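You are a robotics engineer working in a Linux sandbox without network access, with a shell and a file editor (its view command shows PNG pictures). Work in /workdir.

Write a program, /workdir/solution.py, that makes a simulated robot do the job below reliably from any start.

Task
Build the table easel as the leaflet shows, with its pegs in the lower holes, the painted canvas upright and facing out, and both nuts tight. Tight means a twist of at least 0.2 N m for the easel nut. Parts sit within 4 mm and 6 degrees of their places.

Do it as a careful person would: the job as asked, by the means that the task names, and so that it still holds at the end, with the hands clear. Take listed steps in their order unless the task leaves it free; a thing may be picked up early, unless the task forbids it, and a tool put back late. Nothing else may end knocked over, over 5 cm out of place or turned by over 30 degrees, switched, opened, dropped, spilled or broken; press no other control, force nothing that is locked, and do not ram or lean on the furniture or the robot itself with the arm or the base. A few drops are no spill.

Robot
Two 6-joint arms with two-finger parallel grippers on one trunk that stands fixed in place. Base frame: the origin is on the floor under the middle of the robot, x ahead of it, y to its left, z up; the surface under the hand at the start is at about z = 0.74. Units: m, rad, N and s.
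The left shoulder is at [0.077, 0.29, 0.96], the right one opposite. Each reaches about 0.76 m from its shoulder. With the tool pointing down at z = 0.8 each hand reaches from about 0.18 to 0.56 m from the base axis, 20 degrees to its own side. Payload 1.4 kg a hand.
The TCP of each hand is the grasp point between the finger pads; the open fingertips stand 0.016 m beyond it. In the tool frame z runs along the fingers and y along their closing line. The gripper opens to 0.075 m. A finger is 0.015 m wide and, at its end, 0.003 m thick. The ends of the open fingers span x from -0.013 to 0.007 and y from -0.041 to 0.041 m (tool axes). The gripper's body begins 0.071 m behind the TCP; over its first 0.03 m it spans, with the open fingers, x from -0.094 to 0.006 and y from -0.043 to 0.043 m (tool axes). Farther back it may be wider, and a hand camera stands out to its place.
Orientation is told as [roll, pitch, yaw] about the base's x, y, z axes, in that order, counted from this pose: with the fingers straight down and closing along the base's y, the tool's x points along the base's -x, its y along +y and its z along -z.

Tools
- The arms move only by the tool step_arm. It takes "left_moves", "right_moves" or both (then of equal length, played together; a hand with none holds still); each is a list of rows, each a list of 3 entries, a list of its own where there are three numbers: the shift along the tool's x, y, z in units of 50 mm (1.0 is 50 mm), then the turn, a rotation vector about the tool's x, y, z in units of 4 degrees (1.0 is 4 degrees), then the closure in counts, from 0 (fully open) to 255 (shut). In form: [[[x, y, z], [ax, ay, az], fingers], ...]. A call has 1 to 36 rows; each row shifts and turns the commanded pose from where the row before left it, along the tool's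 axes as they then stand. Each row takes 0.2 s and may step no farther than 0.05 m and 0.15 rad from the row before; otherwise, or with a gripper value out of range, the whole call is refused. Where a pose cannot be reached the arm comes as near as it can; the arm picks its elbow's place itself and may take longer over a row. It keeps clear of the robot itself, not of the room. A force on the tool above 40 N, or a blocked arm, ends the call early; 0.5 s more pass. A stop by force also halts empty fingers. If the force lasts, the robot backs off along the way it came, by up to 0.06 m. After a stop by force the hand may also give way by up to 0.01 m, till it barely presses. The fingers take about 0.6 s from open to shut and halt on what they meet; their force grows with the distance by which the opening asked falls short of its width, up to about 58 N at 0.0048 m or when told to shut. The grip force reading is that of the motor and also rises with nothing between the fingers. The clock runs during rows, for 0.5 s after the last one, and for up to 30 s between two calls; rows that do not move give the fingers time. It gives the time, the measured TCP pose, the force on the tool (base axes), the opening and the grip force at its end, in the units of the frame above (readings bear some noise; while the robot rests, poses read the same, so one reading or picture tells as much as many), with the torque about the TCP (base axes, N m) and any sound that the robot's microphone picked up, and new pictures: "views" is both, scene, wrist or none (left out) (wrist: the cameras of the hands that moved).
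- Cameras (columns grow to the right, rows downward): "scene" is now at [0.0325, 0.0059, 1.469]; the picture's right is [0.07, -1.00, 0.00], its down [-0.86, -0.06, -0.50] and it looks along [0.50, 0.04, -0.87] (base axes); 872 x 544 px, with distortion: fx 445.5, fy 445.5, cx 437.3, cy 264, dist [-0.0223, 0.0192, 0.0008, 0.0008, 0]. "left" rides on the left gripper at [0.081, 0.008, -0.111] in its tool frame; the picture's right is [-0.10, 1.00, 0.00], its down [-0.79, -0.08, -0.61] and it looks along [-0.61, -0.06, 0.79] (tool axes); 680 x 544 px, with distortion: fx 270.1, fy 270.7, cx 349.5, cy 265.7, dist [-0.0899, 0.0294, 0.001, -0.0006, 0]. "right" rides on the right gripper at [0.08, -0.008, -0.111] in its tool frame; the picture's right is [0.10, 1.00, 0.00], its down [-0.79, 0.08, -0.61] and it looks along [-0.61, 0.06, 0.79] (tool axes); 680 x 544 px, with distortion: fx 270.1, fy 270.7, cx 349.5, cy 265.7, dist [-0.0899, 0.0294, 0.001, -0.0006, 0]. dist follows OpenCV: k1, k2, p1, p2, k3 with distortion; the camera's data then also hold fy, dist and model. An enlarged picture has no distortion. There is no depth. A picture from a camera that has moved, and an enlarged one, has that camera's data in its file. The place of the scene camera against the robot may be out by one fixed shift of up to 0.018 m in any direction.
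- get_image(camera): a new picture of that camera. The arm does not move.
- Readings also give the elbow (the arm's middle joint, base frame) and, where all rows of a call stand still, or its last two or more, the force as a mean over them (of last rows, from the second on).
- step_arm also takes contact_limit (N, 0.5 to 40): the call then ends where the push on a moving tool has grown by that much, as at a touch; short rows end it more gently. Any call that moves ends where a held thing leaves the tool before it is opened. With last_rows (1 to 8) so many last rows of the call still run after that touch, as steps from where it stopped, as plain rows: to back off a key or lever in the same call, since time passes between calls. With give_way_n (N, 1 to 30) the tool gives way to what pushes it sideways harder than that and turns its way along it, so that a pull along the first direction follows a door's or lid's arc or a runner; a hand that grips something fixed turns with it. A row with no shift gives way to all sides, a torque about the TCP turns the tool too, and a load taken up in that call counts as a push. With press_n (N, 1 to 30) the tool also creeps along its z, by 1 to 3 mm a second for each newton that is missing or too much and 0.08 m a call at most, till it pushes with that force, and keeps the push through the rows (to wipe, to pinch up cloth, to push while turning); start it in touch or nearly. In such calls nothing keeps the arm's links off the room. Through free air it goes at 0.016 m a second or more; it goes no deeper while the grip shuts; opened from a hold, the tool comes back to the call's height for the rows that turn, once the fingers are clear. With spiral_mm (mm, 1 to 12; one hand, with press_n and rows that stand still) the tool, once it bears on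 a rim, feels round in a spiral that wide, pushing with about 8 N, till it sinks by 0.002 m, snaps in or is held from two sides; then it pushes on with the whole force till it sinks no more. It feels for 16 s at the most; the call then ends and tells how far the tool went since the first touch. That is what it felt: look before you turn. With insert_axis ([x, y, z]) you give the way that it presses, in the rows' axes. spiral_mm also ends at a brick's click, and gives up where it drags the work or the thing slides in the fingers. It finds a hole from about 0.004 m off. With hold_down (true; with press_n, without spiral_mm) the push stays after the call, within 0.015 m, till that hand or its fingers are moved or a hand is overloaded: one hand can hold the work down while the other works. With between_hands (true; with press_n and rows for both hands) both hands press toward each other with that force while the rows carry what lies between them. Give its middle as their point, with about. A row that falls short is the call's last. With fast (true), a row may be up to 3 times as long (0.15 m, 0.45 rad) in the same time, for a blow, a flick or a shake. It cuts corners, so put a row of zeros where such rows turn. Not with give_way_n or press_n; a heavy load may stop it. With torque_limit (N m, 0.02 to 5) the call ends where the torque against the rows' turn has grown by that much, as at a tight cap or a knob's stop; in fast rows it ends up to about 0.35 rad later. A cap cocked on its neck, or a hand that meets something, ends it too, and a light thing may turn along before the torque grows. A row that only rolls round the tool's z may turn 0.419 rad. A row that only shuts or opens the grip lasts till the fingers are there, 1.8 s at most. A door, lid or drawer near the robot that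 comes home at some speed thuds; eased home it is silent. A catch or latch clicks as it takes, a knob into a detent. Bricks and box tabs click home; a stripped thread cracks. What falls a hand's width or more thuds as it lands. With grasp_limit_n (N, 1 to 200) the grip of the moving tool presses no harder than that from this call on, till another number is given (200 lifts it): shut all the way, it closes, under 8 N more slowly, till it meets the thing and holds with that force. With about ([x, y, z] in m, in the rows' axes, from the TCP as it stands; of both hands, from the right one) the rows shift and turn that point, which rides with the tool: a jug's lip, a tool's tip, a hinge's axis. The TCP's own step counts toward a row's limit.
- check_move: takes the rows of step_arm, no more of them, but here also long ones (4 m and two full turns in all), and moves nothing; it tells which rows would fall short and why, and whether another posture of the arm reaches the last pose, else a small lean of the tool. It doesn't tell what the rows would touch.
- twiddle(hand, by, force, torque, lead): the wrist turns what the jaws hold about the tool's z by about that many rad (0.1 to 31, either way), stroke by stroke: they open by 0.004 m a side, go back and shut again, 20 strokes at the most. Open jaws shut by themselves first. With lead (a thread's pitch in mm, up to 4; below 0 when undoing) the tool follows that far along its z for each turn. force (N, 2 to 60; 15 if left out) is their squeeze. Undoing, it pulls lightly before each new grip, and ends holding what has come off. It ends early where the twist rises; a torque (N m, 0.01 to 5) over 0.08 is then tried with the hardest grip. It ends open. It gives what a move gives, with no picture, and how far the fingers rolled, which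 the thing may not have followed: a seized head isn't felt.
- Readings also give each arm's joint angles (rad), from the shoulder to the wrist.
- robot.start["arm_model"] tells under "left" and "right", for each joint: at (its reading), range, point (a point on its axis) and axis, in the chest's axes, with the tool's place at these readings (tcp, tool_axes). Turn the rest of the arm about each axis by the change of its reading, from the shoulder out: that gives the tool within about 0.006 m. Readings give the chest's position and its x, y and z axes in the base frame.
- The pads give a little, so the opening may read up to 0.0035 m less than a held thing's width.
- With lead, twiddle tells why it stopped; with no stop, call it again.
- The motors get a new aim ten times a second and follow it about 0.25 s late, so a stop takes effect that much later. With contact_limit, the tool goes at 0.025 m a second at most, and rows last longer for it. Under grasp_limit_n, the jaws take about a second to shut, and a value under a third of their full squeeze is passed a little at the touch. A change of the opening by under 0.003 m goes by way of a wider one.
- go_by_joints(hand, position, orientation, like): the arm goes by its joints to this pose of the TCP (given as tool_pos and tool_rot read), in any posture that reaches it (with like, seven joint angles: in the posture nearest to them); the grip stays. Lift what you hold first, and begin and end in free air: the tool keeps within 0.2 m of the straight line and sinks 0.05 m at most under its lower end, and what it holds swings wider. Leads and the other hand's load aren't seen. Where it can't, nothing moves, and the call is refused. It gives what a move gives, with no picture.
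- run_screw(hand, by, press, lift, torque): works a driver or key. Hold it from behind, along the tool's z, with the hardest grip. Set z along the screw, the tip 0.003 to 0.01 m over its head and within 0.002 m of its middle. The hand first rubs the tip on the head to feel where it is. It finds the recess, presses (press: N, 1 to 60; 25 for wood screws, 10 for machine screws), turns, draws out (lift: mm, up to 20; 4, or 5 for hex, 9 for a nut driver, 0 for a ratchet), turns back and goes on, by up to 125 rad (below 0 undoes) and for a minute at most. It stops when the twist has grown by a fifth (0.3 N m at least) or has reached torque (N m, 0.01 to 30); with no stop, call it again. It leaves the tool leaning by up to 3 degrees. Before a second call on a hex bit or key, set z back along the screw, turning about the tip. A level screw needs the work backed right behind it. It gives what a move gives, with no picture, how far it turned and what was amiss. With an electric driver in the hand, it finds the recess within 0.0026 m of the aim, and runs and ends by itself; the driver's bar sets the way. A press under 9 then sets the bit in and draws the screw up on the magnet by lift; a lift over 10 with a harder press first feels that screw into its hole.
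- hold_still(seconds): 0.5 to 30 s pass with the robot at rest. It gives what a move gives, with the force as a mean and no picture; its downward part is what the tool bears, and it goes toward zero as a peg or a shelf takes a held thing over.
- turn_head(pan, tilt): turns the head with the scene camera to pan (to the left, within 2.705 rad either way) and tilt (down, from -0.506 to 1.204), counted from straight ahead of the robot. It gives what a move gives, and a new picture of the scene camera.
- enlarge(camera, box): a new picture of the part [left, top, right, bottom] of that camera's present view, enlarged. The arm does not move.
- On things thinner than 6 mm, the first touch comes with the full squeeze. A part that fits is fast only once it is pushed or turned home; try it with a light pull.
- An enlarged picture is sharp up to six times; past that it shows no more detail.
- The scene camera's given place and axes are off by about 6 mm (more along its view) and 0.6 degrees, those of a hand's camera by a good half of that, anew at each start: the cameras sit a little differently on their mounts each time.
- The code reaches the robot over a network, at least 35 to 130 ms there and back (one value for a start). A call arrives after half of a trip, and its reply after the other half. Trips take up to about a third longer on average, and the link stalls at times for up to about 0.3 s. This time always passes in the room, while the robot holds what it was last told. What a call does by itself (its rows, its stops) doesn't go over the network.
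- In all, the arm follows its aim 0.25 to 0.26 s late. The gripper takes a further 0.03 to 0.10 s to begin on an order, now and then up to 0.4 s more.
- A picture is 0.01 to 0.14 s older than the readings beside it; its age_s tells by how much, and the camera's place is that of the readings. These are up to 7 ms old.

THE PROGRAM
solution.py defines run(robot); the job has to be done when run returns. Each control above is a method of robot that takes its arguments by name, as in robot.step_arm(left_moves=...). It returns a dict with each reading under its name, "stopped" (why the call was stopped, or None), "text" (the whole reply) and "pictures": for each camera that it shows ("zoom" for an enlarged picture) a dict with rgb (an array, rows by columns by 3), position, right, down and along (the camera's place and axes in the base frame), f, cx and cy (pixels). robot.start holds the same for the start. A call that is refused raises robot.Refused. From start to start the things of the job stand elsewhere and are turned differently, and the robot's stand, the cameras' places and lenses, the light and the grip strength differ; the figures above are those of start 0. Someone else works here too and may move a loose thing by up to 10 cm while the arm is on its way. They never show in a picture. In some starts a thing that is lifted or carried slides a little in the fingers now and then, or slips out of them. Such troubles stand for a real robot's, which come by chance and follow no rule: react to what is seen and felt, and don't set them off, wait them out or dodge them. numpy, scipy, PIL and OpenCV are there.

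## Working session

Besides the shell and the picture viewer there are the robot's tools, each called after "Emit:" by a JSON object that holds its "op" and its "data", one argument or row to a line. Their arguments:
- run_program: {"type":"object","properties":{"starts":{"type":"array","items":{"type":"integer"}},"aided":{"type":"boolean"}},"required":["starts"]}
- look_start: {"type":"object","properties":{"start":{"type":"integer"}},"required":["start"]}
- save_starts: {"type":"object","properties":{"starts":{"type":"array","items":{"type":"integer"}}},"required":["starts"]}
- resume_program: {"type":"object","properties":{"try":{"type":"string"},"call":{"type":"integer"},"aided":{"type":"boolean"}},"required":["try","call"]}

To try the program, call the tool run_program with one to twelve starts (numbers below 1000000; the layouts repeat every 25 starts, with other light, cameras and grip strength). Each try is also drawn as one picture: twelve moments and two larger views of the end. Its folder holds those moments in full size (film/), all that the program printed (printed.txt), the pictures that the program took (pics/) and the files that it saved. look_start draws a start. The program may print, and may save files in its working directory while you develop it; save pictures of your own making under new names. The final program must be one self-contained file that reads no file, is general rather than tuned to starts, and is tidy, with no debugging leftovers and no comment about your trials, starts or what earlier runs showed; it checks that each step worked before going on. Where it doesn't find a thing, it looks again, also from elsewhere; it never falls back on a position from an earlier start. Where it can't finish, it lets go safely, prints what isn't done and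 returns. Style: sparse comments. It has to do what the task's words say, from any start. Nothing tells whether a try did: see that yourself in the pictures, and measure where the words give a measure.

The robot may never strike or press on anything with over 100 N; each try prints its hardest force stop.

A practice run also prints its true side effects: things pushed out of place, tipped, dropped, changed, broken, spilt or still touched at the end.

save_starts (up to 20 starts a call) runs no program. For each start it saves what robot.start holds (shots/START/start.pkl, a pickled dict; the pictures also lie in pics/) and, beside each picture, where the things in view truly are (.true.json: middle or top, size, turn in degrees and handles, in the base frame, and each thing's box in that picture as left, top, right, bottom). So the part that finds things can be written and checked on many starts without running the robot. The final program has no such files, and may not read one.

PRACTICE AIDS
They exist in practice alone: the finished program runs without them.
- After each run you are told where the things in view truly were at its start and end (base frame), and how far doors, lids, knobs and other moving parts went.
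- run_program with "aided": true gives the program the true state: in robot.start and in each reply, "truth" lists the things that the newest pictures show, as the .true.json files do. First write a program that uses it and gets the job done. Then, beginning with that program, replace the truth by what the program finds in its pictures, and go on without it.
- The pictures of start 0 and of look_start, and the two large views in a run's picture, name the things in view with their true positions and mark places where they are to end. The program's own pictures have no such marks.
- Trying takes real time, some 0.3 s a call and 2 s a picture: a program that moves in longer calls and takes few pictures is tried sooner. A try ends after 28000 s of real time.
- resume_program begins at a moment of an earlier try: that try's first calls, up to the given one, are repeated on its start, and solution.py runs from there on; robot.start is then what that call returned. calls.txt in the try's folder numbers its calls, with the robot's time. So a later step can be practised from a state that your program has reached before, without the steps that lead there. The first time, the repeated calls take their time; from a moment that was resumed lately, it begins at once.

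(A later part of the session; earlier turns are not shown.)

```bash
cd /workdir/dev; cat kin.py geom.py parts.py
```

```text
import math
import numpy as np
import cv2

DOWN = np.diag([-1., 1., -1.])
EX, EY, EZ = np.eye(3)


def rot(v):
    return cv2.Rodrigues(np.asarray(v, float).reshape(3))[0]


def rotvec(R):
    w = np.array([R[2, 1] - R[1, 2], R[0, 2] - R[2, 0], R[1, 0] - R[0, 1]]) / 2
    s, c = math.sqrt(w @ w), (R[0, 0] + R[1, 1] + R[2, 2] - 1) / 2
    if c < -0.99:
        return cv2.Rodrigues(np.ascontiguousarray(R))[0].ravel()
    return w * (math.atan2(s, c) / s if s > 1e-9 else 1.)


def rx(a):
    c, s = math.cos(a), math.sin(a)
    return np.array([[1, 0, 0], [0, c, -s], [0, s, c]])


def ry(a):
    c, s = math.cos(a), math.sin(a)
    return np.array([[c, 0, s], [0, 1, 0], [-s, 0, c]])


def rz(a):
    c, s = math.cos(a), math.sin(a)
    return np.array([[c, -s, 0], [s, c, 0], [0, 0, 1]])


def pose(R=None, p=(0, 0, 0)):
    T = np.eye(4)
    if R is not None:
        T[:3, :3] = R
    T[:3, 3] = p
    return T


def shift(x=0., y=0., z=0.):
    return pose(None, (x, y, z))


def inv(T):
    return pose(T[:3, :3].T, -T[:3, :3].T @ T[:3, 3])


def apply(T, P):
    return np.asarray(P, float) @ T[:3, :3].T + T[:3, 3]


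def unit(v):
    v = np.asarray(v, float)
    return v / np.linalg.norm(v)


def wrap(a):
    return (a + np.pi) % (2 * np.pi) - np.pi


def yaw_of(T):
    return math.atan2(T[1, 0], T[0, 0])


def gap(A, B):
    return np.linalg.norm(A[:3, 3] - B[:3, 3]), np.linalg.norm(rotvec(A[:3, :3].T @ B[:3, :3]))


def blend(A, B, t):
    return pose(A[:3, :3] @ rot(t * rotvec(A[:3, :3].T @ B[:3, :3])), A[:3, 3] + t * (B[:3, 3] - A[:3, 3]))


SIDE = {'left': 1, 'right': -1}
UPPER, FORE, FORE_UP, WRIST, HAND, CRANK = 0.264, 0.245, 0.06, 0.074, 0.1663, 0.044
LOW = np.array([-2.55, -1.535, -1.535, -3.106, -1.535, -2.059])
HIGH = np.array([2.55, 2.059, 1.483, -0.035, 1.535, 2.059])


def chain(side, q):
    """Tool pose, a point on each joint's axis, and the axes."""
    R1 = rz(q[0])
    p1 = np.array([0.06, 0.3 * side, 0.92])
    p2 = p1 + R1 @ (0.02, 0, 0.04)
    R2 = R1 @ ry(q[1])
    p3 = p2 + R2[:, 2] * UPPER
    R3 = R2 @ ry(q[2])
    p4 = p3 + R3 @ (FORE, 0, FORE_UP)
    R4 = R3 @ ry(q[3])
    p5 = p4 - R4[:, 2] * WRIST
    R6 = R4 @ rx(q[4]) @ rz(q[5])
    T = pose(R6 @ DOWN, p5 - R6 @ (CRANK, 0, HAND))
    return T, np.array([p1, p2, p3, p4, p5, p5]), np.array([EZ, R1[:, 1], R1[:, 1], R1[:, 1], R4[:, 0], R6[:, 2]])


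def fk(side, q):
    return chain(side, q)[0]


def jacobian(side, q):
    T, P, A = chain(side, q)
    return np.vstack([np.cross(A, T[:3, 3] - P).T, A.T])


def ik(side, T, margin=0.):
    """Elbow-up joint angles for a tool pose, or None."""
    R = T[:3, :3] @ DOWN
    w = T[:3, 3] + R @ (CRANK, 0, HAND) - (0.06, 0.3 * side, 0.96)
    q1 = math.atan2(w[1], w[0])
    M = rz(-q1) @ R
    q5 = -math.asin(max(-1., min(1., M[1, 2])))
    pitch = math.atan2(M[0, 2], M[2, 2])
    q6 = math.atan2(M[1, 0], M[1, 1])
    r = math.hypot(w[0], w[1]) - 0.02 + WRIST * math.sin(pitch)
    z = w[2] + WRIST * math.cos(pitch)
    fore = math.hypot(FORE, FORE_UP)
    c = (r * r + z * z - UPPER ** 2 - fore ** 2) / (2 * UPPER * fore)
    if abs(c) > 1 or (margin > 0 and c > math.cos(min(0.45, 6 * margin))):
        return None
    bend = math.acos(c)
    q2 = math.atan2(r, z) - math.atan2(fore * math.sin(bend), UPPER + fore * c)
    q3 = bend - math.atan2(FORE, FORE_UP)
    q = np.array([q1, q2, q3, pitch - q2 - q3, q5, q6])
    if margin >= 0 and ((q < LOW + margin).any() or (q > HIGH - margin).any()):
        return None
    return q


def read_pose(reply, name):
    a = reply[name + '_tool_rot']
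    return pose(rz(a[2]) @ ry(a[1]) @ rx(a[0]) @ DOWN, reply[name + '_tool_pos'])


def read_joints(reply, name):
    j, s = reply[name + '_joint angles'], SIDE[name]
    return np.array([-s * j[0], j[1], j[3] - np.pi / 2, j[4] - np.pi / 2, s * (j[5] - np.pi / 2), s * j[6]])


def euler_of(T):
    R = T[:3, :3] @ DOWN
    return [math.atan2(R[2, 1], R[2, 2]), -math.asin(max(-1., min(1., R[2, 0]))), math.atan2(R[1, 0], R[0, 0])]


def row_between(A, B, fingers):
    D = inv(A) @ B
    return [(D[:3, 3] / 0.05).tolist(), (rotvec(D[:3, :3]) / math.radians(4)).tolist(), int(fingers)]
from kin import *
from scipy.spatial import ConvexHull


def hull_planes(points):
    eq = ConvexHull(points).equations
    return eq[np.unique(np.round(eq * [1, 1, 1, 100], 4), axis=0, return_index=True)[1]]


def corners(b):
    return np.array([[x, y, z] for x in b[:2] for y in b[2:4] for z in b[4:]], float)


def across(axis):
    u = unit(np.cross(axis, EX if abs(axis[0]) < 0.9 else EY))
    return u, np.cross(axis, u)


def prism(a, b, r, n=12):
    u, v = across(unit(b - a))
    t = np.arange(n) * 2 * np.pi / n
    rim = r * (np.outer(np.cos(t), u) + np.outer(np.sin(t), v))
    return np.vstack([a + rim, b + rim])


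def merged_cells(full):
    full = full.copy()
    for start in np.argwhere(full):
        if not full[tuple(start)]:
            continue
        end = start + 1
        for a in range(3):
            while end[a] < full.shape[a]:
                more = end + np.eye(3, dtype=int)[a]
                if not full[tuple(map(slice, start, more))].all():
                    break
                end = more
        full[tuple(map(slice, start, end))] = False
        yield start, end


class Shape:
    """A solid given in mm: boxes less cut boxes, rods, round holes' rims and further hulls."""

    def __init__(self, add=(), cut=(), rods=(), rims=(), hulls=(), lines=(), parts=(), halo=0.):
        self.halo = halo / 1000
        self.hulls = [np.array(h, float) / 1000 for h in hulls]
        self.rods = [(np.array(a, float) / 1000, np.array(b, float) / 1000, r / 1000) for a, b, r, *_ in rods]
        self.lines = edges = [np.array(e, float) for e in lines]
        for T, part in parts:
            self.hulls += [apply(T, h) for h in part.hulls]
            edges += [apply(T, e / 1000) * 1000 for e in part.lines]
        if len(add):
            boxes = np.array(list(add) + list(cut), float).reshape(-1, 3, 2)
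            grid = [np.unique(boxes[:, a]) for a in range(3)]
            mid = np.stack(np.meshgrid(*[(g[1:] + g[:-1]) / 2 for g in grid], indexing='ij'), -1)[..., None, :]
            inside = ((mid > boxes[..., 0]) & (mid < boxes[..., 1])).all(-1)
            full = inside[..., :len(add)].any(-1) & ~inside[..., len(add):].any(-1)
            for lo, hi in merged_cells(full):
                self.hulls.append(corners([grid[a][i[a]] for a in range(3) for i in (lo, hi)]) / 1000)
            for a in range(3):
                b, c = [k for k in range(3) if k != a]
                F = np.pad(np.moveaxis(full, a, 0), ((0, 0), (1, 1), (1, 1))).astype(int)
                crease = (F[:, 1:, 1:] + F[:, :-1, :-1] - F[:, 1:, :-1] - F[:, :-1, 1:]) != 0
                for i, j, k in np.argwhere(crease):
                    if i and crease[i - 1, j, k]:
                        continue
                    n = i
                    while n < len(crease) and crease[n, j, k]:
                        n += 1
                    e = np.zeros((2, 3))
                    e[:, a], e[:, b], e[:, c] = grid[a][[i, n]], grid[b][j], grid[c][k]
                    edges.append(e)
        rims = list(rims) + [(rod[end], np.subtract(rod[1], rod[0]), rod[2]) for rod in rods for end in rod[3:]]
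        P, D, self.label = [np.zeros((0, 3))], [np.zeros((0, 3))], []
        for a, b in edges:
            n = int(np.linalg.norm(b - a) + 0.37)
            t = (np.arange(n) + 1.2) / (n + 1.4)
            P.append(a + np.outer(t, b - a))
            D.append(np.tile(unit(b - a), (n, 1)))
        for centre, axis, r in rims:
            u, v = across(unit(axis))
            t = np.arange(0, 2 * np.pi, 2 * np.pi / (36 if r < 8 else 72))
            P.append(centre + r * (np.outer(np.cos(t), u) + np.outer(np.sin(t), v)))
            D.append(np.outer(-np.sin(t), u) + np.outer(np.cos(t), v))
        self.label = np.repeat(np.arange(len(P)), [len(p) for p in P])
        self.P, self.D = np.vstack(P) / 1000, np.vstack(D)
        self.hulls += [prism(a, b, r) for a, b, r in self.rods]
        planes = [hull_planes(h) for h in self.hulls]
        most = max(map(len, planes))
        self.planes = np.array([np.vstack([p, np.repeat(p[:1], most - len(p), 0)]) for p in planes])
        self.points = np.vstack(self.hulls)
        self.low, self.high = self.points.min(0), self.points.max(0)
        self.centre = (self.low + self.high) / 2
        self.radius = np.linalg.norm(self.points - self.centre, axis=1).max()

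    def edges(self, eye):
        """Points, directions and edge numbers of the creases and of the outlines seen from eye."""
        P, D, L = [self.P], [self.D], [self.label]
        for k, (a, b, r) in enumerate(self.rods):
            axis = unit(b - a)
            out = eye - a - axis * ((eye - a) @ axis)
            far = np.linalg.norm(out)
            c = min(1., r / max(far, 1e-9))
            t = np.linspace(0.07, 0.93, 16)
            for s in (-1, 1):
                n = (c * out + s * math.sqrt(1 - c * c) * np.cross(axis, out)) / max(far, 1e-9)
                P.append(a + r * n + np.outer(t, b - a))
                D.append(np.tile(axis, (len(t), 1)))
                L.append(np.full(len(t), 1000 + 4 * k + s))
        return np.vstack(P), np.vstack(D), np.concatenate(L)

    def hides(self, P, eye, grow=0.):
        """Which of the points lie behind this solid as seen from eye."""
        ray = eye - P
        far = np.linalg.norm(ray, axis=1)
        ray = ray / far[:, None]
        off = self.centre - P
        t = np.clip((off * ray).sum(1), 0, far)
        near = np.flatnonzero(np.linalg.norm(off - ray * t[:, None], axis=1) < self.radius + 2 * grow)
        hidden = np.zeros(len(P), bool)
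        if len(near):
            N = self.planes[..., :3].reshape(-1, 3).T
            shape = (len(near),) + self.planes.shape[:2]
            height = (P[near] @ N).reshape(shape) + self.planes[..., 3] - grow
            rate = (ray[near] @ N).reshape(shape)
            t = -height / np.where(np.abs(rate) < 1e-9, 1e-9, rate)
            enter = np.maximum(np.where(rate < 0, t, -1).max(2), 0)
            leave = np.minimum(np.where(rate >= 0, t, 9).min(2), far[near, None])
            hidden[near] = (leave - enter > 4e-4).any(1)
        return hidden

    def distance(self, P):
        """A lower bound on each point's distance from the solid, below 0 inside."""
        height = (P @ self.planes[..., :3].reshape(-1, 3).T).reshape((len(P),) + self.planes.shape[:2])
        return (height + self.planes[..., 3]).max(2).min(1)


def spread(mm, deg):
    """Covariance of a pose from its standard deviations along and about its own axes."""
    return np.diag(np.r_[np.broadcast_to(mm, 3) / 1000, np.radians(np.broadcast_to(deg, 3))] ** 2)


def nudge(d):
    return pose(rot(d[3:]), d[:3])


def offset(A, B):
    D = inv(A) @ B
    return np.r_[D[:3, 3], rotvec(D[:3, :3])]


def adjoint(T):
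    R, p = T[:3, :3], T[:3, 3]
    return np.block([[R, np.cross(p, R.T).T], [np.zeros((3, 3)), R]])


def mm(x=0., y=0., z=0.):
    return shift(x / 1000, y / 1000, z / 1000)
from geom import *

TABLE = 0.74
LEAN = rx(-math.radians(10))
SOCKET = pose(LEAN, (0, 0, 0.018))

SHAPES = {
    'rail': Shape([(-100, 100, -15, 15, 0, 18)], [(-76.5, -43.5, -15, 15, 9, 18), (43.5, 76.5, -15, 15, 9, 18)]),
    'foot': Shape([(-16, 16, -64, 111, 0, 18)], [(-16, 16, 45.3, 76.3, 0, 9)],
                  parts=[(SOCKET, Shape([(-15, 15, -12.7, 12.7, -6, 32.3)], [(-9.5, 9.5, -6.5, 6.5, -6, 32.3)]))],
                  lines=[((-15, y, 18), (15, y, 18)) for y in (-12.9, 12.9)]),
    'upright': Shape([(-9, 9, -6, 6, 0, 212.3)], rods=[((0, 0, 212.3), (0, 0, 233), 2.8, 1)],
                     rims=[((0, y, z), EY, 3.2) for z in (62, 87) for y in (-6, 6)]),
    'peg': Shape(rods=[((0, -22.2, 0), (0, 0, 0), 6.5, 0, 1), ((0, 0, 0), (0, 12, 0), 3)]),
    'ledge': Shape([(-100, 100, -32.4, 13.6, 0, 12.6), (-100, 100, -32.4, -25.5, 12.6, 20.5)],
                   [(-70, -50, -6.7, 6.7, 0, 12.6), (50, 70, -6.7, 6.7, 0, 12.6)]),
    'canvas': Shape([(-90, 90, -7, 7, 0, 129)]),
    'head': Shape([(-85, 85, -30, 14, 0, 12.5), (-85, 85, -30, -25.5, -8, 0)], rims=[((x, 0, 12.5), EZ, 3.75) for x in (-60, 60)]),
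    'nut': Shape(rods=[((0, 0, 4), (0, 0, 14), 13, 0, 1)], rims=[((0, 0, 14), EZ, 3.3)], hulls=[prism(0 * EZ, 4 * EZ, 7)]),
    'canvas board': Shape([(-120, 120, -150, 150, 0, 6)] + [(x - 11, x + 11, y - 4.5, y + 4.5, 6, 36) for x in (-51, 51) for y in (105.5, 130.5)]),
    'upright board': Shape([(-130, 130, -150, 150, 0, 6)] + [(x - 5, x + 5, -137, 76, 6, 14) for x in (-55, 55)]
                           + [(x - 4.5, x + 4.5, 102, 142, 6, 15) for x in (-35, 35)]),
}
```

```bash
cd /workdir/dev; cat body.py belief.py arm.py
```

```text
from parts import *
from scipy.spatial.distance import cdist


def finger_balls():
    balls = []
    for z in (14.4, 10, 5, 0, -6, -13, -21, -30, -41, -54):
        r = 1.6 + (14.4 - z) * 0.13
        near = np.interp(z, (-50, 16), (12, 4)) - r
        far = np.interp(z, (-54, -36, 16), (-96, -62, -10)) + r * 1.3
        balls += [(x, r, z, r) for x in np.linspace(near, far, 2 + int((near - far) / max(6, 1.6 * r)))]
    return np.array(balls) / 1000


FINGER = finger_balls()
PALM = np.array([(x, y, -77, 12) for x in np.linspace(-85, -2, 6) for y in np.linspace(-38, 38, 6)]
                + [(-82, 0, -98, 19), (-44, 0, -108, 33), (-44, 0, -136, 33), (-44, 0, -166, 36)]
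                + [(x, 0, -119, 8) for x in range(-5, 70, 11)] + [(82, y, -113, 17) for y in (-7, 7)]) / 1000


def hand_balls(opening):
    one = FINGER + (0, opening / 2, 0, 0)
    return np.vstack([one, one * (1, -1, 1, 1), PALM])


def link_balls(side, q):
    _, P, A = chain(side, q)
    motor = P[4] + 0.062 * A[4]
    links = [(P[0] - 0.04 * EZ, P[1], 2, 0.055), (P[1], P[2], 6, 0.046), (P[2], P[3], 7, 0.046), (P[3], motor, 3, 0.04)]
    return np.vstack([np.c_[np.linspace(a, b, n), np.full(n, r)] for a, b, n, r in links])


def moved(T, balls):
    return np.c_[apply(T, balls[:, :3]), balls[:, 3]]


def clearance(balls, solids, limit=0.05):
    """The least distance from the balls to the table and to the solids, given as (pose, shape)."""
    least = min(limit, (balls[:, 2] - balls[:, 3]).min() - TABLE)
    for T, shape in solids:
        P = (balls[:, :3] - T[:3, 3]) @ T[:3, :3]
        box = np.linalg.norm(np.maximum(np.maximum(shape.low - P, P - shape.high), 0), axis=1) - balls[:, 3]
        near = box < max(least, 1e-9)
        if near.any():
            least = min(least, np.maximum(shape.distance(P[near]) - balls[near, 3], np.where(box[near] > 0, box[near], -1)).min())
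    return least


def surface_balls(shape):
    """Small balls that cover a solid's edges and faces."""
    step = max(0.004, shape.radius / 11)
    grid = np.stack(np.meshgrid(*[np.linspace(a, b, 2 + int((b - a) / step / 1.5)) for a, b in zip(shape.low, shape.high)]), -1)
    grid = grid.reshape(-1, 3)
    P = np.vstack([shape.points, shape.P, grid[np.abs(shape.distance(grid)) < 1e-4]])
    P = P[np.unique(np.round(P / step), axis=0, return_index=True)[1]]
    return np.c_[P, np.full(len(P), 0.0005)]


SKIN = {kind: surface_balls(shape) for kind, shape in SHAPES.items()}


def ball_gap(a, b, limit):
    for _ in range(2):
        low, high = (b[:, :3] - b[:, 3:]).min(0) - limit, (b[:, :3] + b[:, 3:]).max(0) + limit
        a, b = b, a[((a[:, :3] + a[:, 3:] > low) & (a[:, :3] - a[:, 3:] < high)).all(1)]
        if not len(b):
            return limit
    return min(limit, (cdist(a[:, :3], b[:, :3]) - a[:, 3:] - b[:, 3]).min())


class Balls:
    """An arm as something that hides what lies behind it."""
    halo = 0.003

    def __init__(self, balls):
        self.balls = balls

    def hides(self, P, eye, grow=0.):
        C, r = self.balls[:, :3] - eye, self.balls[:, 3] + grow
        apart = (C * C).sum(1)
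        use = apart > (r + 0.012) ** 2
        far = np.linalg.norm(P - eye, axis=1)[:, None]
        along = (P - eye) @ C[use].T / far
        t = np.clip(along, 0, far)
        return (apart[use] - 2 * t * along + t * t < r[use] ** 2).any(1)
from parts import *


class Frame:
    """An uncertain pose within a parent frame; a part, if it has a kind."""

    def __init__(self, T, parent=None, kind=None):
        self.T, self.parent, self.kind = T.copy(), parent, kind
        self.shape = SHAPES.get(kind)

    @property
    def world(self):
        return self.T if self.parent is None else self.parent.world @ self.T

    @property
    def middle(self):
        return apply(self.world, self.shape.centre)

    @property
    def solid(self):
        return self.world, self.shape

    def lineage(self):
        return [self] + ([] if self.parent is None else self.parent.lineage())

    def twists(self):
        return adjoint(self.world)

    def bump(self, d):
        self.T = self.T @ nudge(d)


class Belief:
    """One Kalman filter over the errors of all frames: cameras, arms and parts."""

    def __init__(self):
        self.slots, self.P = {}, np.zeros((0, 0))

    def add(self, frame, cov):
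        n = len(self.P)
        self.slots[frame] = slice(n, n + 6)
        self.P = np.pad(self.P, (0, 6))
        self.P[n:, n:] = cov
        return frame

    def rates(self, frame, base):
        """How each error moves frame against base, along and about frame's own axes."""
        A = np.zeros((6, len(self.P)))
        for sign, end in ((1, frame), (-1, base)):
            for f in end.lineage() if end else ():
                A[:, self.slots[f]] += sign * f.twists()
        return adjoint(inv(frame.world)) @ A

    def doubt(self, frame, base):
        A = self.rates(frame, base)
        return A @ self.P @ A.T

    def loosen(self, frame, cov, at=None):
        """Adds doubt, given in the frame's own axes or in those of the pose at."""
        M = np.eye(6) if at is None else adjoint(inv(frame.world) @ at)
        s = self.slots[frame]
        self.P[s, s] += M @ cov @ M.T

    def fade(self, frame, keep, cov):
        """Forgets the share 1 - keep of each of a frame's errors, in favour of cov."""
        s = self.slots[frame]
        self.P[s] *= keep[:, None]
        self.P[:, s] *= keep
        self.P[s, s] += cov * np.sqrt(np.outer(1 - keep ** 2, 1 - keep ** 2))

    def put(self, frame, parent, T, cov):
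        frame.parent, frame.T = parent, T.copy()
        self.fade(frame, np.zeros(6), cov)

    def turn(self, frame, T):
        """Gives a symmetric part other axes."""
        s, M = self.slots[frame], adjoint(inv(T))
        self.P[s] = M @ self.P[s]
        self.P[:, s] = self.P[:, s] @ M.T
        frame.T = frame.T @ T

    def attach(self, frame, parent):
        F = np.eye(len(self.P))
        F[self.slots[frame]] = self.rates(frame, parent)
        self.P = F @ self.P @ F.T
        frame.T, frame.parent = frame.world if parent is None else inv(parent.world) @ frame.world, parent

    def measure(self, frame, base, T, seen, floor):
        """Takes in that frame is best thought at T within base, after a look worth the information seen."""
        done = np.zeros(len(self.P))
        for _ in range(3):
            A = self.rates(frame, base)
            S = A @ self.P @ A.T + floor
            miss = offset(frame.world, T if base is None else base.world @ T) + A @ done
            step = self.P @ A.T @ np.linalg.solve(S, miss) - done
            for f, s in self.slots.items():
                f.bump(step[s])
            done += step
        B = A @ self.P
        self.P = self.P - B.T @ np.linalg.solve(np.eye(6) + seen @ S, seen) @ B
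        self.P = (self.P + self.P.T) / 2

    def insist(self, frame, base, T, cov):
        """Takes in that frame lies at T within base, give or take cov."""
        W, S = frame.world, self.doubt(frame, base) + spread(0.01, 0.01)
        W = W @ nudge(S @ np.linalg.solve(S + cov, offset(W, T if base is None else base.world @ T)))
        self.measure(frame, base, W if base is None else inv(base.world) @ W, np.linalg.inv(cov), spread(0.01, 0.01))
from belief import *
from body import *
from vision import camera_pose

STIFFNESS = np.array([80, 80, 80, 10, 10, 10.])
FRICTION = np.array([4.0, 11.5, 8.5, 5.5, 5.5, 6.5]) / 1000
BACKLASH = np.array([2.4, 0.6, 0.2, 0.5, 1.2, 1.5]) / 1000
DROOP = np.array([0, 0.4, 0.5, 2, 1.3, 1.5]) / 1000
GIVE = np.array([0, 0.7, 0.6, 5, 7, 1]) / 1000
PLAY = np.diag((np.array([0.9, 0.7, 0.7, 1.0, 1.1, 1.5]) / 1000) ** 2)
LINK_MASS = np.triu(np.tile([1.47, 0.98, 0.47, 0.4, 0.75], (6, 1)), -1)
MASS = {'rail': 0.06, 'foot': 0.07, 'upright': 0.03, 'peg': 0.025, 'ledge': 0.075, 'canvas': 0.1, 'head': 0.06, 'nut': 0.04}
LEVER = np.array([0.55, 0.55, 0.45, 0.3, 0.24, 0.16])
WIDEST = 0.075


def closure(opening):
    return round(255 * (1 - min(opening, WIDEST) / WIDEST))


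class Trouble(Exception):
    pass


class Slipped(Trouble):
    pass


class JointError(Frame):
    """What the joints' true angles have beyond their readings."""

    def __init__(self, arm, parent):
        super().__init__(np.eye(4), parent)
        self.arm, self.q = arm, np.zeros(6)

    def twists(self):
        _, P, A = chain(self.arm.side, self.arm.q)
        return adjoint(self.arm.base.T) @ np.vstack([np.cross(P, A).T, A.T])

    def bump(self, d):
        self.q = self.q + d
        self.arm.refresh()


class Arm:
    """Moves by true joint angles q; the commands make up for the readings' errors, friction and load."""

    def __init__(self, bench, name, start):
        self.bench, self.name, self.side = bench, name, SIDE[name]
        belief, shoulder = bench.belief, shift(0.06, 0.3 * self.side, 0.92)
        self.base = belief.add(Frame(shoulder @ pose(ry(-0.013)) @ inv(shoulder)), 0)
        belief.loosen(self.base, spread((13, 6, 3), (0.25, 0.35, 0.1)), shoulder)
        self.zero = belief.add(JointError(self, self.base), np.diag(np.array([0.012, 0.008, 0.008, 0.05, 0.04, 0.05]) ** 2))
        self.tool = belief.add(JointError(self, self.zero), PLAY)
        mount = inv(read_pose(start, name)) @ camera_pose(start['pictures'][name])
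        self.camera = belief.add(Frame(mount, self.tool), spread((2.5, 2.5, 3.5), 0.25))
        self.held, self.width, self.fingers, self.command = None, 0., 0, None
        self.slack, self.lag = np.zeros(6), {1: FRICTION.copy(), -1: -FRICTION}
        self.read = read_joints(start, name)
        self.take(start)

    def take(self, reply):
        T, q = read_pose(reply, self.name), read_joints(reply, self.name)
        here = fk(self.side, q)
        weight = np.repeat([4., 0.8], 3)
        J = jacobian(self.side, q) * weight[:, None]
        miss = np.r_[T[:3, 3] - here[:3, 3], rotvec(T[:3, :3] @ here[:3, :3].T)] * weight
        q = q + np.linalg.solve(J.T @ J + np.eye(6), J.T @ miss)
        keep = np.full(6, math.exp(-np.abs(q - self.read).max() / 0.06))
        self.bench.belief.fade(self.tool, keep, PLAY)
        self.tool.q = self.tool.q * keep
        self.slack = np.clip(self.slack - (q - self.read), -BACKLASH, BACKLASH)
        self.read, self.opening = q, reply[self.name + '_gripper_width']
        self.force = np.array(reply[self.name + '_wrist_force'])
        self.refresh()

    def bearing(self):
        """The joint torques with which the arm pushes on something."""
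        lag = 0 if self.command is None else self.command - self.read + self.load(self.read) / STIFFNESS
        return STIFFNESS * (lag - np.clip(lag, -1.3 * FRICTION, 1.3 * FRICTION))

    def refresh(self):
        self.q = self.read + self.error(self.read + self.zero.q, self.bearing()) + self.slack
        self.tool.T = fk(self.side, self.q)

    def error(self, q, bearing=0.):
        T, P, A = chain(self.side, q)
        centres = np.array([(P[1] + P[2]) / 2, (P[2] + P[3]) / 2, P[3], P[4], apply(T, (-0.04, 0, -0.1))])
        moment = LINK_MASS @ centres - LINK_MASS.sum(1)[:, None] * P
        torque = 9.81 * (A[:, 1] * moment[:, 0] - A[:, 0] * moment[:, 1]) + self.load(q) - bearing
        return self.zero.q + self.tool.q + GIVE * torque + DROOP * np.tanh(torque / 0.05)

    def torques(self, q, force, point):
        """The joint torques of a force at a point of the tool frame."""
        T, P, A = chain(self.side, q)
        return np.cross(A, apply(T, point) - P) @ force

    def load(self, q):
        if not self.held:
            return np.zeros(6)
        return self.torques(q, -9.81 * MASS[self.held.kind] * EZ, apply(self.held.T, self.held.shape.centre))

    @property
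    def T(self):
        return self.tool.world

    def pose(self, q):
        return self.base.T @ fk(self.side, q)

    def solve(self, T, margin=0.03):
        q = ik(self.side, inv(self.base.T) @ T, margin)
        if q is not None and margin >= 0 and ((q - self.zero.q < LOW + margin) | (q - self.zero.q > HIGH - margin)).any():
            return None
        return q

    def balls(self, q=None, opening=None):
        q = self.q if q is None else q
        hand = hand_balls(self.opening if opening is None else opening)
        return np.vstack([moved(self.pose(q), hand), moved(self.base.T, link_balls(self.side, q))])

    def send(self, commands, fingers=None, **options):
        """Plays joint commands as rows, and gives the last reply."""
        self.fingers = self.fingers if fingers is None else fingers
        poses = [fk(self.side, self.command)]
        for q in commands:
            T = fk(self.side, q)
            n = int(max(np.divide(gap(poses[-1], T), (0.048, 0.145)))) + 1
            poses += [fk(self.side, self.command + (q - self.command) * k / n) for k in range(1, n + 1)]
            self.command = q
        rows = [row_between(A, B, self.fingers) for A, B in zip(poses, poses[1:])]
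        for k in range(0, len(rows), 36):
            reply = self.bench.call('step_arm', **{self.name + '_moves': rows[k:k + 36]}, **options)
            if reply['stopped']:
                self.command = None
                break
        return reply

    def anchor(self):
        """Makes the command known again, where the arm stands."""
        if self.command is None:
            self.command = np.clip(self.read, LOW + 0.01, HIGH - 0.01)
            T = fk(self.side, self.command)
            self.bench.call('go_by_joints', hand=self.name, position=T[:3, 3].tolist(), orientation=euler_of(T))

    def aims(self, path):
        """The commands that lead through true joint angles, and the way that each joint last went."""
        commands, way, at = [], np.zeros(6), self.q
        for q in path:
            turn = np.where(np.abs(q - at) > 0.0015, np.sign(q - at), 0)
            way, at = np.where(turn != 0, turn, way), np.where(turn != 0, q, at)
            lag = np.select([way > 0, way < 0], [self.lag[1], self.lag[-1]], (self.lag[1] + self.lag[-1]) / 2)
            slack = np.where(way != 0, -way * BACKLASH, self.slack)
            commands.append(np.clip(q - self.error(q) - slack + lag - self.load(q) / STIFFNESS, LOW + 0.005, HIGH - 0.005))
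        return commands, way

    def follow(self, path, free=True, fingers=None):
        self.anchor()
        before = self.read
        commands, way = self.aims(path)
        reply = self.send(commands + commands[-1:], fingers)
        self.check(reply)
        if free:
            lag = self.command - self.read + self.load(self.q) / STIFFNESS
            for sign in (1, -1):
                gain = np.where((way == sign) & (np.abs(lag - sign * FRICTION) < 0.016), 0.3, 0)
                self.lag[sign] = self.lag[sign] + gain * (lag - self.lag[sign])
            self.slack = np.where((way != 0) & (np.abs(self.read - before) > 0.02), -way * BACKLASH, self.slack)
            self.refresh()

    def check(self, reply):
        if self.held and self.opening < self.width - 0.006:
            raise Slipped('the %s slipped out of the fingers' % self.held.kind)
        if reply['stopped']:
            raise Trouble('the %s arm was stopped: %s' % (self.name, reply['stopped']))

    def travel(self, route, fingers=None):
        path = []
        for a, b in zip(route, route[1:]):
            n = int(max(np.abs(b - a) @ LEVER / 0.045, np.abs(b - a).sum() / 0.16)) + 2
            t = np.arange(1, n + 1) / n
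            path += list(a + np.outer(0.6 * t + 0.2 - 0.2 * np.cos(np.pi * t), b - a))
        self.follow(path, True, fingers)

    def steps(self, goal, speed=0.06, start=None):
        """True joint angles along a straight line to the goal pose, one for each row."""
        start = self.T if start is None else start
        far, turn = gap(start, goal)
        n = int(max(far / (0.2 * speed), turn / 0.08)) + 1
        path = [self.solve(blend(start, goal, k / n), -1) for k in range(1, n + 1)]
        if any(q is None for q in path):
            raise Trouble('a move of the %s arm is out of reach' % self.name)
        return path

    def line(self, goal, speed=0.06, free=True):
        self.follow(self.steps(goal, speed), free)

    def settle(self, goal, mm_within, deg_within=0.8, tries=5, at=None):
        """Corrects till the point at (a pose in the tool frame) is within the limits, along its own axes, of where the goal puts it."""
        at = np.eye(4) if at is None else at
        for _ in range(tries + 1):
            miss = offset(goal @ at, self.T @ at)
            if (np.abs(miss[:3]) * 1000 <= mm_within).all() and (np.degrees(np.abs(miss[3:])) <= deg_within).all() or _ == tries:
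                return miss
            self.line(goal)

    def push(self, poses, force, point):
        """Leads the tool through poses while a point of it (tool frame) pushes with a force."""
        self.anchor()
        path = [self.solve(T, -1) for T in poses]
        if any(q is None for q in path):
            raise Trouble('a move of the %s arm is out of reach' % self.name)
        more = self.torques(path[-1], force, point) * (1 / STIFFNESS + GIVE)
        self.check(self.send([q + more for q in self.aims(path)[0]]))

    def rest(self):
        """The command under which the arm bears on nothing."""
        return self.read + (self.lag[1] + self.lag[-1]) / 2 - self.load(self.q) / STIFFNESS

    def grip(self, opening, force=200):
        """Opens to a width, or shuts with a force if that is 0."""
        self.anchor()
        self.send([self.rest()] * 2, closure(opening), grasp_limit_n=force)
        for _ in range(4):
            before = self.opening
            self.anchor()
            self.send([self.command])
            if abs(self.opening - before) < 0.0004:
                break
```

```bash
cd /workdir/dev; cat vision.py find.py
```

```text
from geom import *


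def camera_pose(picture):
    u, _, v = np.linalg.svd(np.array([picture['right'], picture['down'], picture['along']]).T)
    return pose(u @ v, picture['position'])


OPPONENT = np.array([[1 / 3, 1 / 3, 1 / 3], [2.2, -2.2, 0], [0.6, 0.6, -1.2]], np.float32)


class View:
    """A picture without distortion, taken from a frame."""

    def __init__(self, picture, frame):
        rgb = np.ascontiguousarray(picture['rgb'])
        self.frame, self.f = frame, float(picture['f'])
        self.c = np.array([picture['cx'], picture['cy']], float)
        self.size = np.array(rgb.shape[1::-1])
        if picture.get('dist') is not None:
            K = np.array([[self.f, 0, self.c[0]], [0, picture.get('fy', self.f), self.c[1]], [0, 0, 1]])
            new = K.copy()
            new[1, 1] = self.f
            maps = cv2.initUndistortRectifyMap(K, np.array(picture['dist'], float), None, new, tuple(self.size), cv2.CV_32FC1)
            rgb = cv2.remap(rgb, *maps, cv2.INTER_CUBIC, borderMode=cv2.BORDER_REPLICATE)
        self.rgb = rgb
        self.light = rgb.astype(np.float32) + 14

    @property
    def T(self):
        return self.frame.world

    @property
    def eye(self):
        return self.T[:3, 3]

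    def project(self, X):
        x = apply(inv(self.T), X)
        return x[..., :2] / np.maximum(x[..., 2:], 1e-4) * self.f + self.c, x[..., 2]

    def ray(self, u):
        u = (np.asarray(u, float) - self.c) / self.f
        return np.concatenate([u, np.ones(u.shape[:-1] + (1,))], -1) @ self.T[:3, :3].T

    def on_level(self, u, z):
        d = self.ray(u)
        return self.eye + d * ((z - self.eye[2]) / d[..., 2:])

    def inside(self, u, margin=0):
        return ((u > margin) & (u < self.size - 1 - margin)).all(-1)


class Outlook(View):
    """The view that a lens would have of a point from a frame, without the picture."""

    def __init__(self, lens, frame, at, zoom):
        x = apply(inv(frame.world), at)
        self.frame, self.f, self.size = frame, lens['f'] * zoom, lens['size']
        u = np.clip(x[:2] / max(x[2], 1e-3) * lens['f'] + self.size / 2, self.size / zoom / 2, self.size - self.size / zoom / 2)
        self.c = self.size / 2 - (u - self.size / 2) * zoom


def stitch(tiles):
    """One picture from enlarged parts of the same view."""
    f = np.mean([t['f'] for t in tiles])
    boxes = np.array([[(np.array(k) - (t['cx'], t['cy'])) * f / t['f'] for k in ((0, 0), t['rgb'].shape[1::-1])] for t in tiles])
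    low = boxes[:, 0].min(0)
    size = tuple(int(k) - 1 for k in boxes[:, 1].max(0) - low)
    total = np.zeros(size[::-1] + (4,), np.float32)
    for t, box in zip(tiles, boxes):
        h, w = t['rgb'].shape[:2]
        fade = np.outer(*[np.clip(np.minimum(np.arange(n), np.arange(n)[::-1]) / 20, 1e-3, 1) for n in (h, w)])
        layer = (np.dstack([t['rgb'], np.ones((h, w))]) * fade[..., None]).astype(np.float32)
        total += cv2.warpAffine(layer, np.c_[np.eye(2) * f / t['f'], box[0] - low], size)
    rgb = (total[..., :3] / np.maximum(total[..., 3:], 1e-6)).round().astype(np.uint8)
    return dict(tiles[0], rgb=rgb, f=f, cx=-low[0], cy=-low[1])


def rarity(normals):
    """Weights, 1 on average, that favour the edges whose direction few others share."""
    w = (((normals @ normals.T) ** 8).mean(1) + 0.04) ** -0.7
    return (w / w.mean()).astype(np.float32)


class Trace:
    """The edge points that a view shows of some solids, given as (pose, shape), in the frame W that they move with."""

    def __init__(self, view, W, solids, others=(), spacing=7.):
        self.view = view
        screens = [(inv(T), shape, 0.) for T, shape in solids] + [(inv(T), shape, shape.halo) for T, shape in others]
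        found = []
        for k, (T, shape) in enumerate(solids):
            P, D, label = shape.edges(apply(inv(T), view.eye))
            X = apply(T, P)
            u, z = view.project(X)
            step = np.minimum(np.r_[0, np.linalg.norm(np.diff(u, axis=0), axis=1)], spacing)
            step[1:][label[1:] != label[:-1]] = spacing / 2
            rounded = (label >= 1000) | np.r_[False, (np.diff(D, axis=0) != 0).any(1)]
            cell = np.floor(np.cumsum(step * np.where(rounded, 1.8, 1)) / spacing)
            keep = (z > 0.02) & view.inside(u, 4) & np.r_[True, cell[1:] != cell[:-1]]
            found.append(np.c_[X, D @ T[:3, :3].T, label + 2000 * k][keep])
        found = np.vstack(found)
        for back, shape, halo in screens:
            if len(found):
                found = found[~shape.hides(apply(back, found[:, :3]), apply(back, view.eye), halo)]
        self.P, self.D, self.label = apply(inv(W), found[:, :3]), found[:, 3:6] @ W[:3, :3], found[:, 6]
        self.place(W)

    def __len__(self):
        return len(self.P)

    def place(self, W):
        self.W, self.X = W, apply(W, self.P)
        self.u, self.z = self.view.project(self.X)
        t = self.view.project(self.X + self.D @ W[:3, :3].T * 1e-4)[0] - self.u
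        self.t = t / np.maximum(np.linalg.norm(t, axis=1, keepdims=True), 1e-9)
        self.n = self.t[:, ::-1] * (1, -1)

    def profiles(self, reach):
        """Edge strength at whole pixels from -reach to reach across each edge point."""
        k = np.arange(-reach - 3, reach + 4, dtype=np.float32)
        base = self.u[:, None] + self.n[:, None] * k[:, None]
        total = 0
        for along in (-2., 0., 2.):
            at = (base + along * self.t[:, None]).astype(np.float32)
            total = total + cv2.remap(self.view.light, at, None, cv2.INTER_LINEAR, borderMode=cv2.BORDER_REPLICATE)
        slope = (total[:, 4:-2] - total[:, 2:-4]) * 0.3 + (total[:, 5:-1] - total[:, 1:-5]) * 0.2
        slope = (slope / total.mean(1, keepdims=True)) @ OPPONENT.T
        same = (self.label[1:] == self.label[:-1]) & (np.abs((self.t[1:] * self.t[:-1]).sum(1)) > 0.97)
        same &= np.linalg.norm(np.diff(self.u, axis=0), axis=1) < 16
        mean, count = slope.copy(), np.ones(len(slope), np.float32)
        share = same.astype(np.float32) * 0.5
        mean[1:] += slope[:-1] * share[:, None, None]
        mean[:-1] += slope[1:] * share[:, None, None]
        count[1:] += share
        count[:-1] += share
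        return np.linalg.norm(mean, axis=2) / count[:, None]

    def seek(self, reach):
        """The strongest three edges near each point: their offsets and their weights."""
        S = self.profiles(reach + 1)
        a, b, c = S[:, :-2], S[:, 1:-1], S[:, 2:]
        peak = np.where((b >= a) & (b > c), b, 0)
        order = np.argsort(-peak, axis=1)[:, :3]
        where = np.arange(-reach, reach + 1) + 0.5 * (a - c) / np.minimum(a - 2 * b + c, -1e-6)
        strength = np.take_along_axis(peak, order, 1)
        self.found = np.take_along_axis(where, order, 1) + (self.n * self.u).sum(1)[:, None]
        self.weight = strength ** 2 / (strength ** 2 + 0.045 ** 2) * (0.35 + 0.65 * strength / (strength[:, :1] + 1e-6))
        self.weight[strength < 0.012] = 0
        self.normal = self.n

    def misses(self, sigma):
        """Offset to the matched edge and the match's weight, for each point."""
        r = self.found - (self.normal * self.u).sum(1)[:, None]
        w = self.weight / (1 + (r / sigma) ** 2) ** 2
        best = np.argmax(w, 1)[:, None]
        return np.take_along_axis(r, best, 1)[:, 0], np.take_along_axis(w, best, 1)[:, 0]

    def rates(self, n):
        """Pixels that each point moves along n for a nudge of the frame."""
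        g = np.c_[n * self.view.f, -(n * (self.u - self.view.c)).sum(1)] / self.z[:, None]
        g = g @ self.view.T[:3, :3].T @ self.W[:3, :3]
        return np.c_[g, np.cross(self.P, g)]


class Fit:
    """Moves a frame, expected at prior with covariance cov, till the edges of its solids lie on edges in the view."""

    def __init__(self, view, prior, cov, solids, others=(), reaches=(10, 6, 4, 3), start=None):
        info, W = np.linalg.inv(cov), prior if start is None else start
        self.prior, self.cov, self.seen = prior, cov, np.zeros((6, 6))
        self.count = self.total = self.quality = 0
        for reach in reaches:
            t = self.trace = Trace(view, W, [(W @ T, shape) for T, shape in solids], others)
            if len(t) < 6:
                break
            t.seek(reach)
            for sigma in (reach * 0.6, reach * 0.45, reach * 0.4):
                r, w = t.misses(sigma)
                J = t.rates(t.normal)
                w = w / (sigma * 0.7) ** 2 / max(1., len(t) / 60.) ** 0.5
                self.seen = J.T @ (J * w[:, None])
                W = W @ nudge(np.linalg.solve(self.seen + info, J.T @ (w * r) - info @ offset(prior, W)))
                t.place(W)
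        else:
            self.count, self.total = len(t), np.minimum(t.misses(1.8)[1] * 2.2, 1) @ rarity(t.n)
            self.quality = self.total / self.count
        self.W = W
        self.cost = offset(prior, W) @ info @ offset(prior, W)
        self.merit = self.total * (0.5 + self.quality) - 0.5 * self.cost


def edge_maps(tones, blur, turns=8):
    """Saturated edge strength for each direction of the normal, widened by blur."""
    gx = cv2.Sobel(tones, cv2.CV_32F, 1, 0, scale=0.125)
    gy = cv2.Sobel(tones, cv2.CV_32F, 0, 1, scale=0.125)
    xx, xy, yy = (gx * gx).sum(2), (gx * gy).sum(2), (gy * gy).sum(2)
    maps = []
    for a in np.arange(turns) * np.pi / turns:
        c, s = np.float32(math.cos(a)), np.float32(math.sin(a))
        along = c * c * xx + 2 * c * s * xy + s * s * yy
        e = np.maximum(along - 2.5 * (xx + yy - along), 0)
        e = e / (e + 0.05 ** 2)
        maps.append(cv2.GaussianBlur(cv2.dilate(e, np.ones((blur, blur), np.uint8)), (0, 0), blur / 3))
    return np.array(maps)


def slide(trace, reach, turns, keep):
    """The likeliest places in the picture for a trace's points, after a shift and a turn."""
    view = trace.view
    pick = np.unique(np.linspace(0, len(trace) - 1, 260).astype(int))
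    u, n = trace.u[pick], trace.n[pick]
    k = 1 if reach < 16 else 2 if reach < 45 else 3 if reach < 90 else 4
    R = int(reach / k) + 1
    low = np.maximum(u.min(0) - reach - 40, 0).astype(int)
    w, h = (np.minimum(u.max(0) + reach + 40, view.size).astype(int) - low) // k
    small = cv2.resize(view.light[low[1]:low[1] + h * k, low[0]:low[0] + w * k], (w, h), interpolation=cv2.INTER_AREA)
    maps = edge_maps(cv2.transform(np.log(small), OPPONENT), 3)
    maps = np.pad([m - 0.7 * cv2.blur(m, (21, 21)) for m in maps], ((0, 0), (R, R), (R, R)))
    middle, share, found = u.mean(0), rarity(n), []
    for turn in turns:
        bins = np.round((np.arctan2(n[:, 1], n[:, 0]) + turn) / np.pi * 8).astype(int) % 8
        at = np.round(((u - middle) @ rz(turn)[:2, :2].T + middle - low + 0.5) / k - 0.5).astype(int)
        score = np.zeros((2 * R + 1, 2 * R + 1), np.float32)
        for (x, y), j, weight in zip(at, bins, share):
            if 0 <= x < w and 0 <= y < h:
                score += weight * maps[j, y:y + 2 * R + 1, x:x + 2 * R + 1]
        found += [(score[y, x], np.array([x - R, y - R]) * k, turn) for y, x in peaks(score, 5, keep)]
    best = []
    for _, d, turn in sorted(found, key=lambda c: -c[0]):
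        if len(best) < keep and all(np.linalg.norm(d - o[0]) > 4 * k or abs(turn - o[1]) > 0.12 for o in best):
            best.append((d, turn))
    return [(trace.u - middle) @ rz(turn)[:2, :2].T + middle + d for d, turn in best]


def peaks(score, width, keep):
    at = np.argwhere(score == cv2.dilate(score, np.ones((width, width), np.uint8)))
    return at[np.argsort(-score[tuple(at.T)])[:keep]]


def carry(trace, target, prior, cov):
    """The pose that brings a trace's points near the target pixels."""
    info, W = np.linalg.inv(cov), prior
    for _ in range(4):
        trace.place(W)
        J = np.vstack([trace.rates(np.tile(n, (len(trace), 1))) for n in np.eye(2)])
        w = 4 / len(trace)
        W = W @ nudge(np.linalg.solve(w * J.T @ J + info, w * J.T @ (target - trace.u).T.ravel() - info @ offset(prior, W)))
    return W


def search(view, prior, cov, solids, others=(), keep=3):
    """Like Fit, but from as far off as cov allows: tries the likeliest shifts and turns and keeps the best."""
    trace = Trace(view, prior, [(prior @ T, shape) for T, shape in solids], others, 8.)
    if len(trace) < 6:
        return Fit(view, prior, cov, solids, others, (3,))
    Jx, Jy = [trace.rates(np.tile(n, (len(trace), 1))) for n in np.eye(2)]
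    doubt = math.sqrt(max(((J @ cov) * J).sum(1).mean() for J in (Jx, Jy)))
    if doubt < 2.2:
        return Fit(view, prior, cov, solids, others, (6, 4, 3))
    arm = trace.u - trace.u.mean(0)
    spin = (arm[:, :1] * Jy - arm[:, 1:] * Jx).sum(0) / (arm ** 2).sum()
    turn, step = min(0.45, 2.2 * math.sqrt(spin @ cov @ spin)), max(0.03, 4 / np.abs(arm).max())
    turns = np.arange(-int(turn / step + 0.5), int(turn / step + 0.5) + 1) * step
    starts = [carry(trace, target, prior, cov) for target in slide(trace, min(160, 3 * doubt), turns, keep)]
    return max((Fit(view, prior, cov, solids, others, (10, 7, 4, 3), W) for W in starts + [prior]), key=lambda f: f.merit)
from vision import *
from parts import *

SAME = np.eye(4)
LYING = pose(rz(np.pi / 2) @ rx(np.pi / 2))
BARS = {
    'rail': [mm()],
    'foot': [pose(rz(a)) @ mm(0, -23.5) for a in (-np.pi / 2, np.pi / 2)],
    'ledge': [pose(rz(a)) @ mm(0, 9.4, 3) for a in (0, np.pi)],
    'head': [pose(rz(a)) @ mm(0, 8, 6) @ pose(rx(-0.12)) for a in (0, np.pi)],
    'upright': [pose(rz(a)) @ LYING @ mm(0, 12, -106) for a in (0, np.pi)],
}


def ramp(x, low, high):
    return np.clip((x - low) / (high - low), 0, 1)


class Chart:
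    """A view laid flat on a level, in colours relative to the bare table's. Rows run along x, columns along y."""
    CELL, LOW, SIZE = 0.002, np.array([0.12, -0.76]), (420, 760)

    def __init__(self, view, level, screens, boards):
        self.view, self.level = view, level
        grid = np.stack(np.meshgrid(*map(np.arange, self.SIZE), indexing='ij'), -1)
        X = self.place(grid)
        u, z = view.project(X)
        light = np.log(cv2.remap(cv2.GaussianBlur(view.light, (0, 0), 1), u.astype(np.float32), None, cv2.INTER_LINEAR,
                                 borderMode=cv2.BORDER_REPLICATE))
        coarse = X[1::3, 1::3].reshape(-1, 3)
        hidden = np.zeros(len(coarse), bool)
        for T, shape in screens:
            hidden |= shape.hides(apply(inv(T), coarse), apply(inv(T), view.eye), shape.halo + 0.002)
        hidden = hidden.reshape(X[1::3, 1::3].shape[:2]).astype(np.uint8)
        self.shown = view.inside(u, 2) & (z > 0.02) & (cv2.resize(hidden, self.SIZE[::-1], interpolation=cv2.INTER_NEAREST) == 0)
        tones = np.dstack([light[..., 1], light[..., 0] - light[..., 1], light[..., 1] - light[..., 2]])
        bare = self.shown & (X[..., 0] > 0.36) & (X[..., 0] < 0.8) & (np.abs(X[..., 1]) < 0.55) & (tones[..., 2] > 0.1)
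        for T, shape in boards:
            bare &= (np.abs(apply(inv(T), X)[..., :2]) > shape.high[:2] + 0.01).any(-1)
        sample = tones[bare] if bare.sum() > 50 else tones.reshape(-1, 3)
        table = np.median(sample[sample[:, 0] >= np.median(sample[:, 0])], 0)
        table = np.median(sample[np.abs(sample[:, 1] - table[1]) < 0.04], 0)
        self.light, self.red, self.yellow = (tones - table).transpose(2, 0, 1)
        self.bare = self.shown & (np.abs(self.red) < 0.055) & (np.abs(self.yellow) < 0.11) & (self.light > -0.45)
        warm = ramp(self.red, 0.03, 0.07) * ramp(self.red, 0.4, 0.3) * ramp(self.yellow, -0.2, -0.1)
        pale = ramp(self.light + 1.6 * self.yellow, -0.38, -0.18)
        self.wood, self.board = warm * pale, warm * (1 - pale)

    def place(self, cells):
        xy = self.LOW + np.asarray(cells) * self.CELL
        return np.concatenate([xy, np.full(xy.shape[:-1] + (1,), self.level)], -1)

    def cells(self, X):
        at = np.clip(np.round((X[..., :2] - self.LOW) / self.CELL).astype(int), 0, np.array(self.SIZE) - 1)
        return at[..., 0], at[..., 1]

    def oblongs(self, vote, length, width, yaws, keep, wanted=None):
        """Poses on the table, x along the length, of the oblongs that gather most votes beyond their surroundings'."""
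        vote = cv2.resize((vote * self.shown).astype(np.float32), None, fx=0.5, fy=0.5, interpolation=cv2.INTER_AREA)
        n = int(math.hypot(length, width) / self.CELL / 4) + 5
        d = np.stack(np.meshgrid(*[np.arange(-n, n + 1) * 2 * self.CELL] * 2, indexing='ij'), -1)
        scores = []
        for yaw in yaws:
            beyond = (np.abs(d @ rz(yaw)[:2, :2]) - (length / 2, width / 2)).max(-1)
            core, rim = ramp(beyond, 0.002, -0.002), (beyond > 0.008) & (beyond < 0.02)
            scores.append(cv2.filter2D(vote, -1, (core / core.sum() - 0.4 * rim / rim.sum()).astype(np.float32),
                                       borderType=cv2.BORDER_CONSTANT))
        scores = np.array(scores)
        best = scores.max(0) if wanted is None else scores.max(0) * wanted[::2, ::2]
        return [(best[i, j], pose(rz(yaws[scores[:, i, j].argmax()]), self.place((2 * i + 0.5, 2 * j + 0.5)) * (1, 1, 0) + TABLE * EZ))
                for i, j in peaks(best, 9, keep)]

    def share(self, layer, T, shape):
        """The mean of a layer over the shown part of a solid's middle."""
        P = apply(T, shape.centre + (shape.P[::5] - shape.centre) * 0.8)
        at = self.cells(self.view.on_level(self.view.project(P)[0], self.level))
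        return (layer[at] * self.shown[at]).sum() / max(1, self.shown[at].sum())


def find_bars(chart, kinds, others, wanted):
    """Fits of the wooden bars that the chart shows, as (kind, fit), best first."""
    found = []
    for score, T in chart.oblongs(chart.wood, 0.18, 0.032, np.arange(0, np.pi, np.pi / 45), 4 + 2 * len(kinds), wanted):
        if score < 0.22:
            break
        hidden = 1 - chart.shown[chart.cells(apply(T, np.outer(np.linspace(-0.11, 0.11, 23), EX)))].mean()
        cov = spread((9 + 50 * hidden, 6, 5), (7, 3, 3))
        for kind in dict.fromkeys(kinds):
            for lie in BARS[kind]:
                M = adjoint(inv(lie))
                fit = search(chart.view, T @ lie, M @ cov @ M.T, [(SAME, SHAPES[kind])], others, 2)
                if fit.quality > 0.7 and fit.count > 50 and chart.share(chart.bare, fit.W, SHAPES[kind]) < 0.15:
                    found.append((kind, fit))
    return sorted(found, key=lambda c: -c[1].count ** 0.5 * (c[1].quality - 0.62) + 0.02 * c[1].cost)


def find_brass(chart, kinds, others, wanted):
    """Fits of the nuts and pegs that the chart shows, as (kind, fit), best first."""
    brass = cv2.GaussianBlur((ramp(chart.yellow, 0.22, 0.36) * (chart.red > -0.12) * chart.shown).astype(np.float32), (0, 0), 4.5)
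    found = []
    for cell in peaks(brass * wanted, 13, 8):
        if brass[tuple(cell)] < 0.15:
            break
        at = chart.view.on_level(chart.view.project(chart.place(cell))[0], TABLE + 0.011)
        lies = {'nut': [SAME] + [pose(rz(a) @ rx(0.55)) for a in np.arange(0, 6, 1.05)],
                'peg': [pose(rz(a)) for a in np.arange(0, 6.2, 0.52)]}
        for kind in dict.fromkeys(kinds):
            shape = SHAPES[kind]
            for lie in lies[kind]:
                fit = search(chart.view, shift(*at) @ lie @ shift(*-shape.centre), spread(3.5, (9, 9, 1) if kind == 'nut' else (4, 1, 10)),
                             [(SAME, shape)], others, 2)
                if fit.quality > 0.75 and fit.count > 20 and chart.share(chart.bare, fit.W, shape) < 0.25:
                    found.append((kind, fit))
    return sorted(found, key=lambda c: -c[1].count ** 0.5 * (c[1].quality - 0.62) + 0.02 * c[1].cost)


def overlap(a, b):
    """The share of solid a that lies within solid b's outline, seen from above."""
    P = apply(inv(b[0]) @ a[0], a[1].centre + (a[1].P[::4] - a[1].centre) * 0.8)
    return b[1].hides(P - inv(b[0])[:3, 2] * 0.05, P.mean(0) + inv(b[0])[:3, 2] * 5, 0.002).mean()


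def find_parts(chart, kinds, others, wanted=None):
    """One fit for as many of the kinds as the chart shows."""
    wanted = np.ones(Chart.SIZE) if wanted is None else wanted
    left, chosen = list(kinds), []
    for finder, group in ((find_bars, BARS), (find_brass, ('nut', 'peg'))):
        group = [k for k in kinds if k in group]
        for kind, fit in finder(chart, group, others, wanted) if group else ():
            solid = fit.W, SHAPES[kind]
            if kind in left and all(max(overlap(solid, s), overlap(s, solid)) < 0.3 for s in [(f.W, SHAPES[k]) for k, f in chosen]):
                left.remove(kind)
                chosen.append((kind, fit))
    return chosen
```

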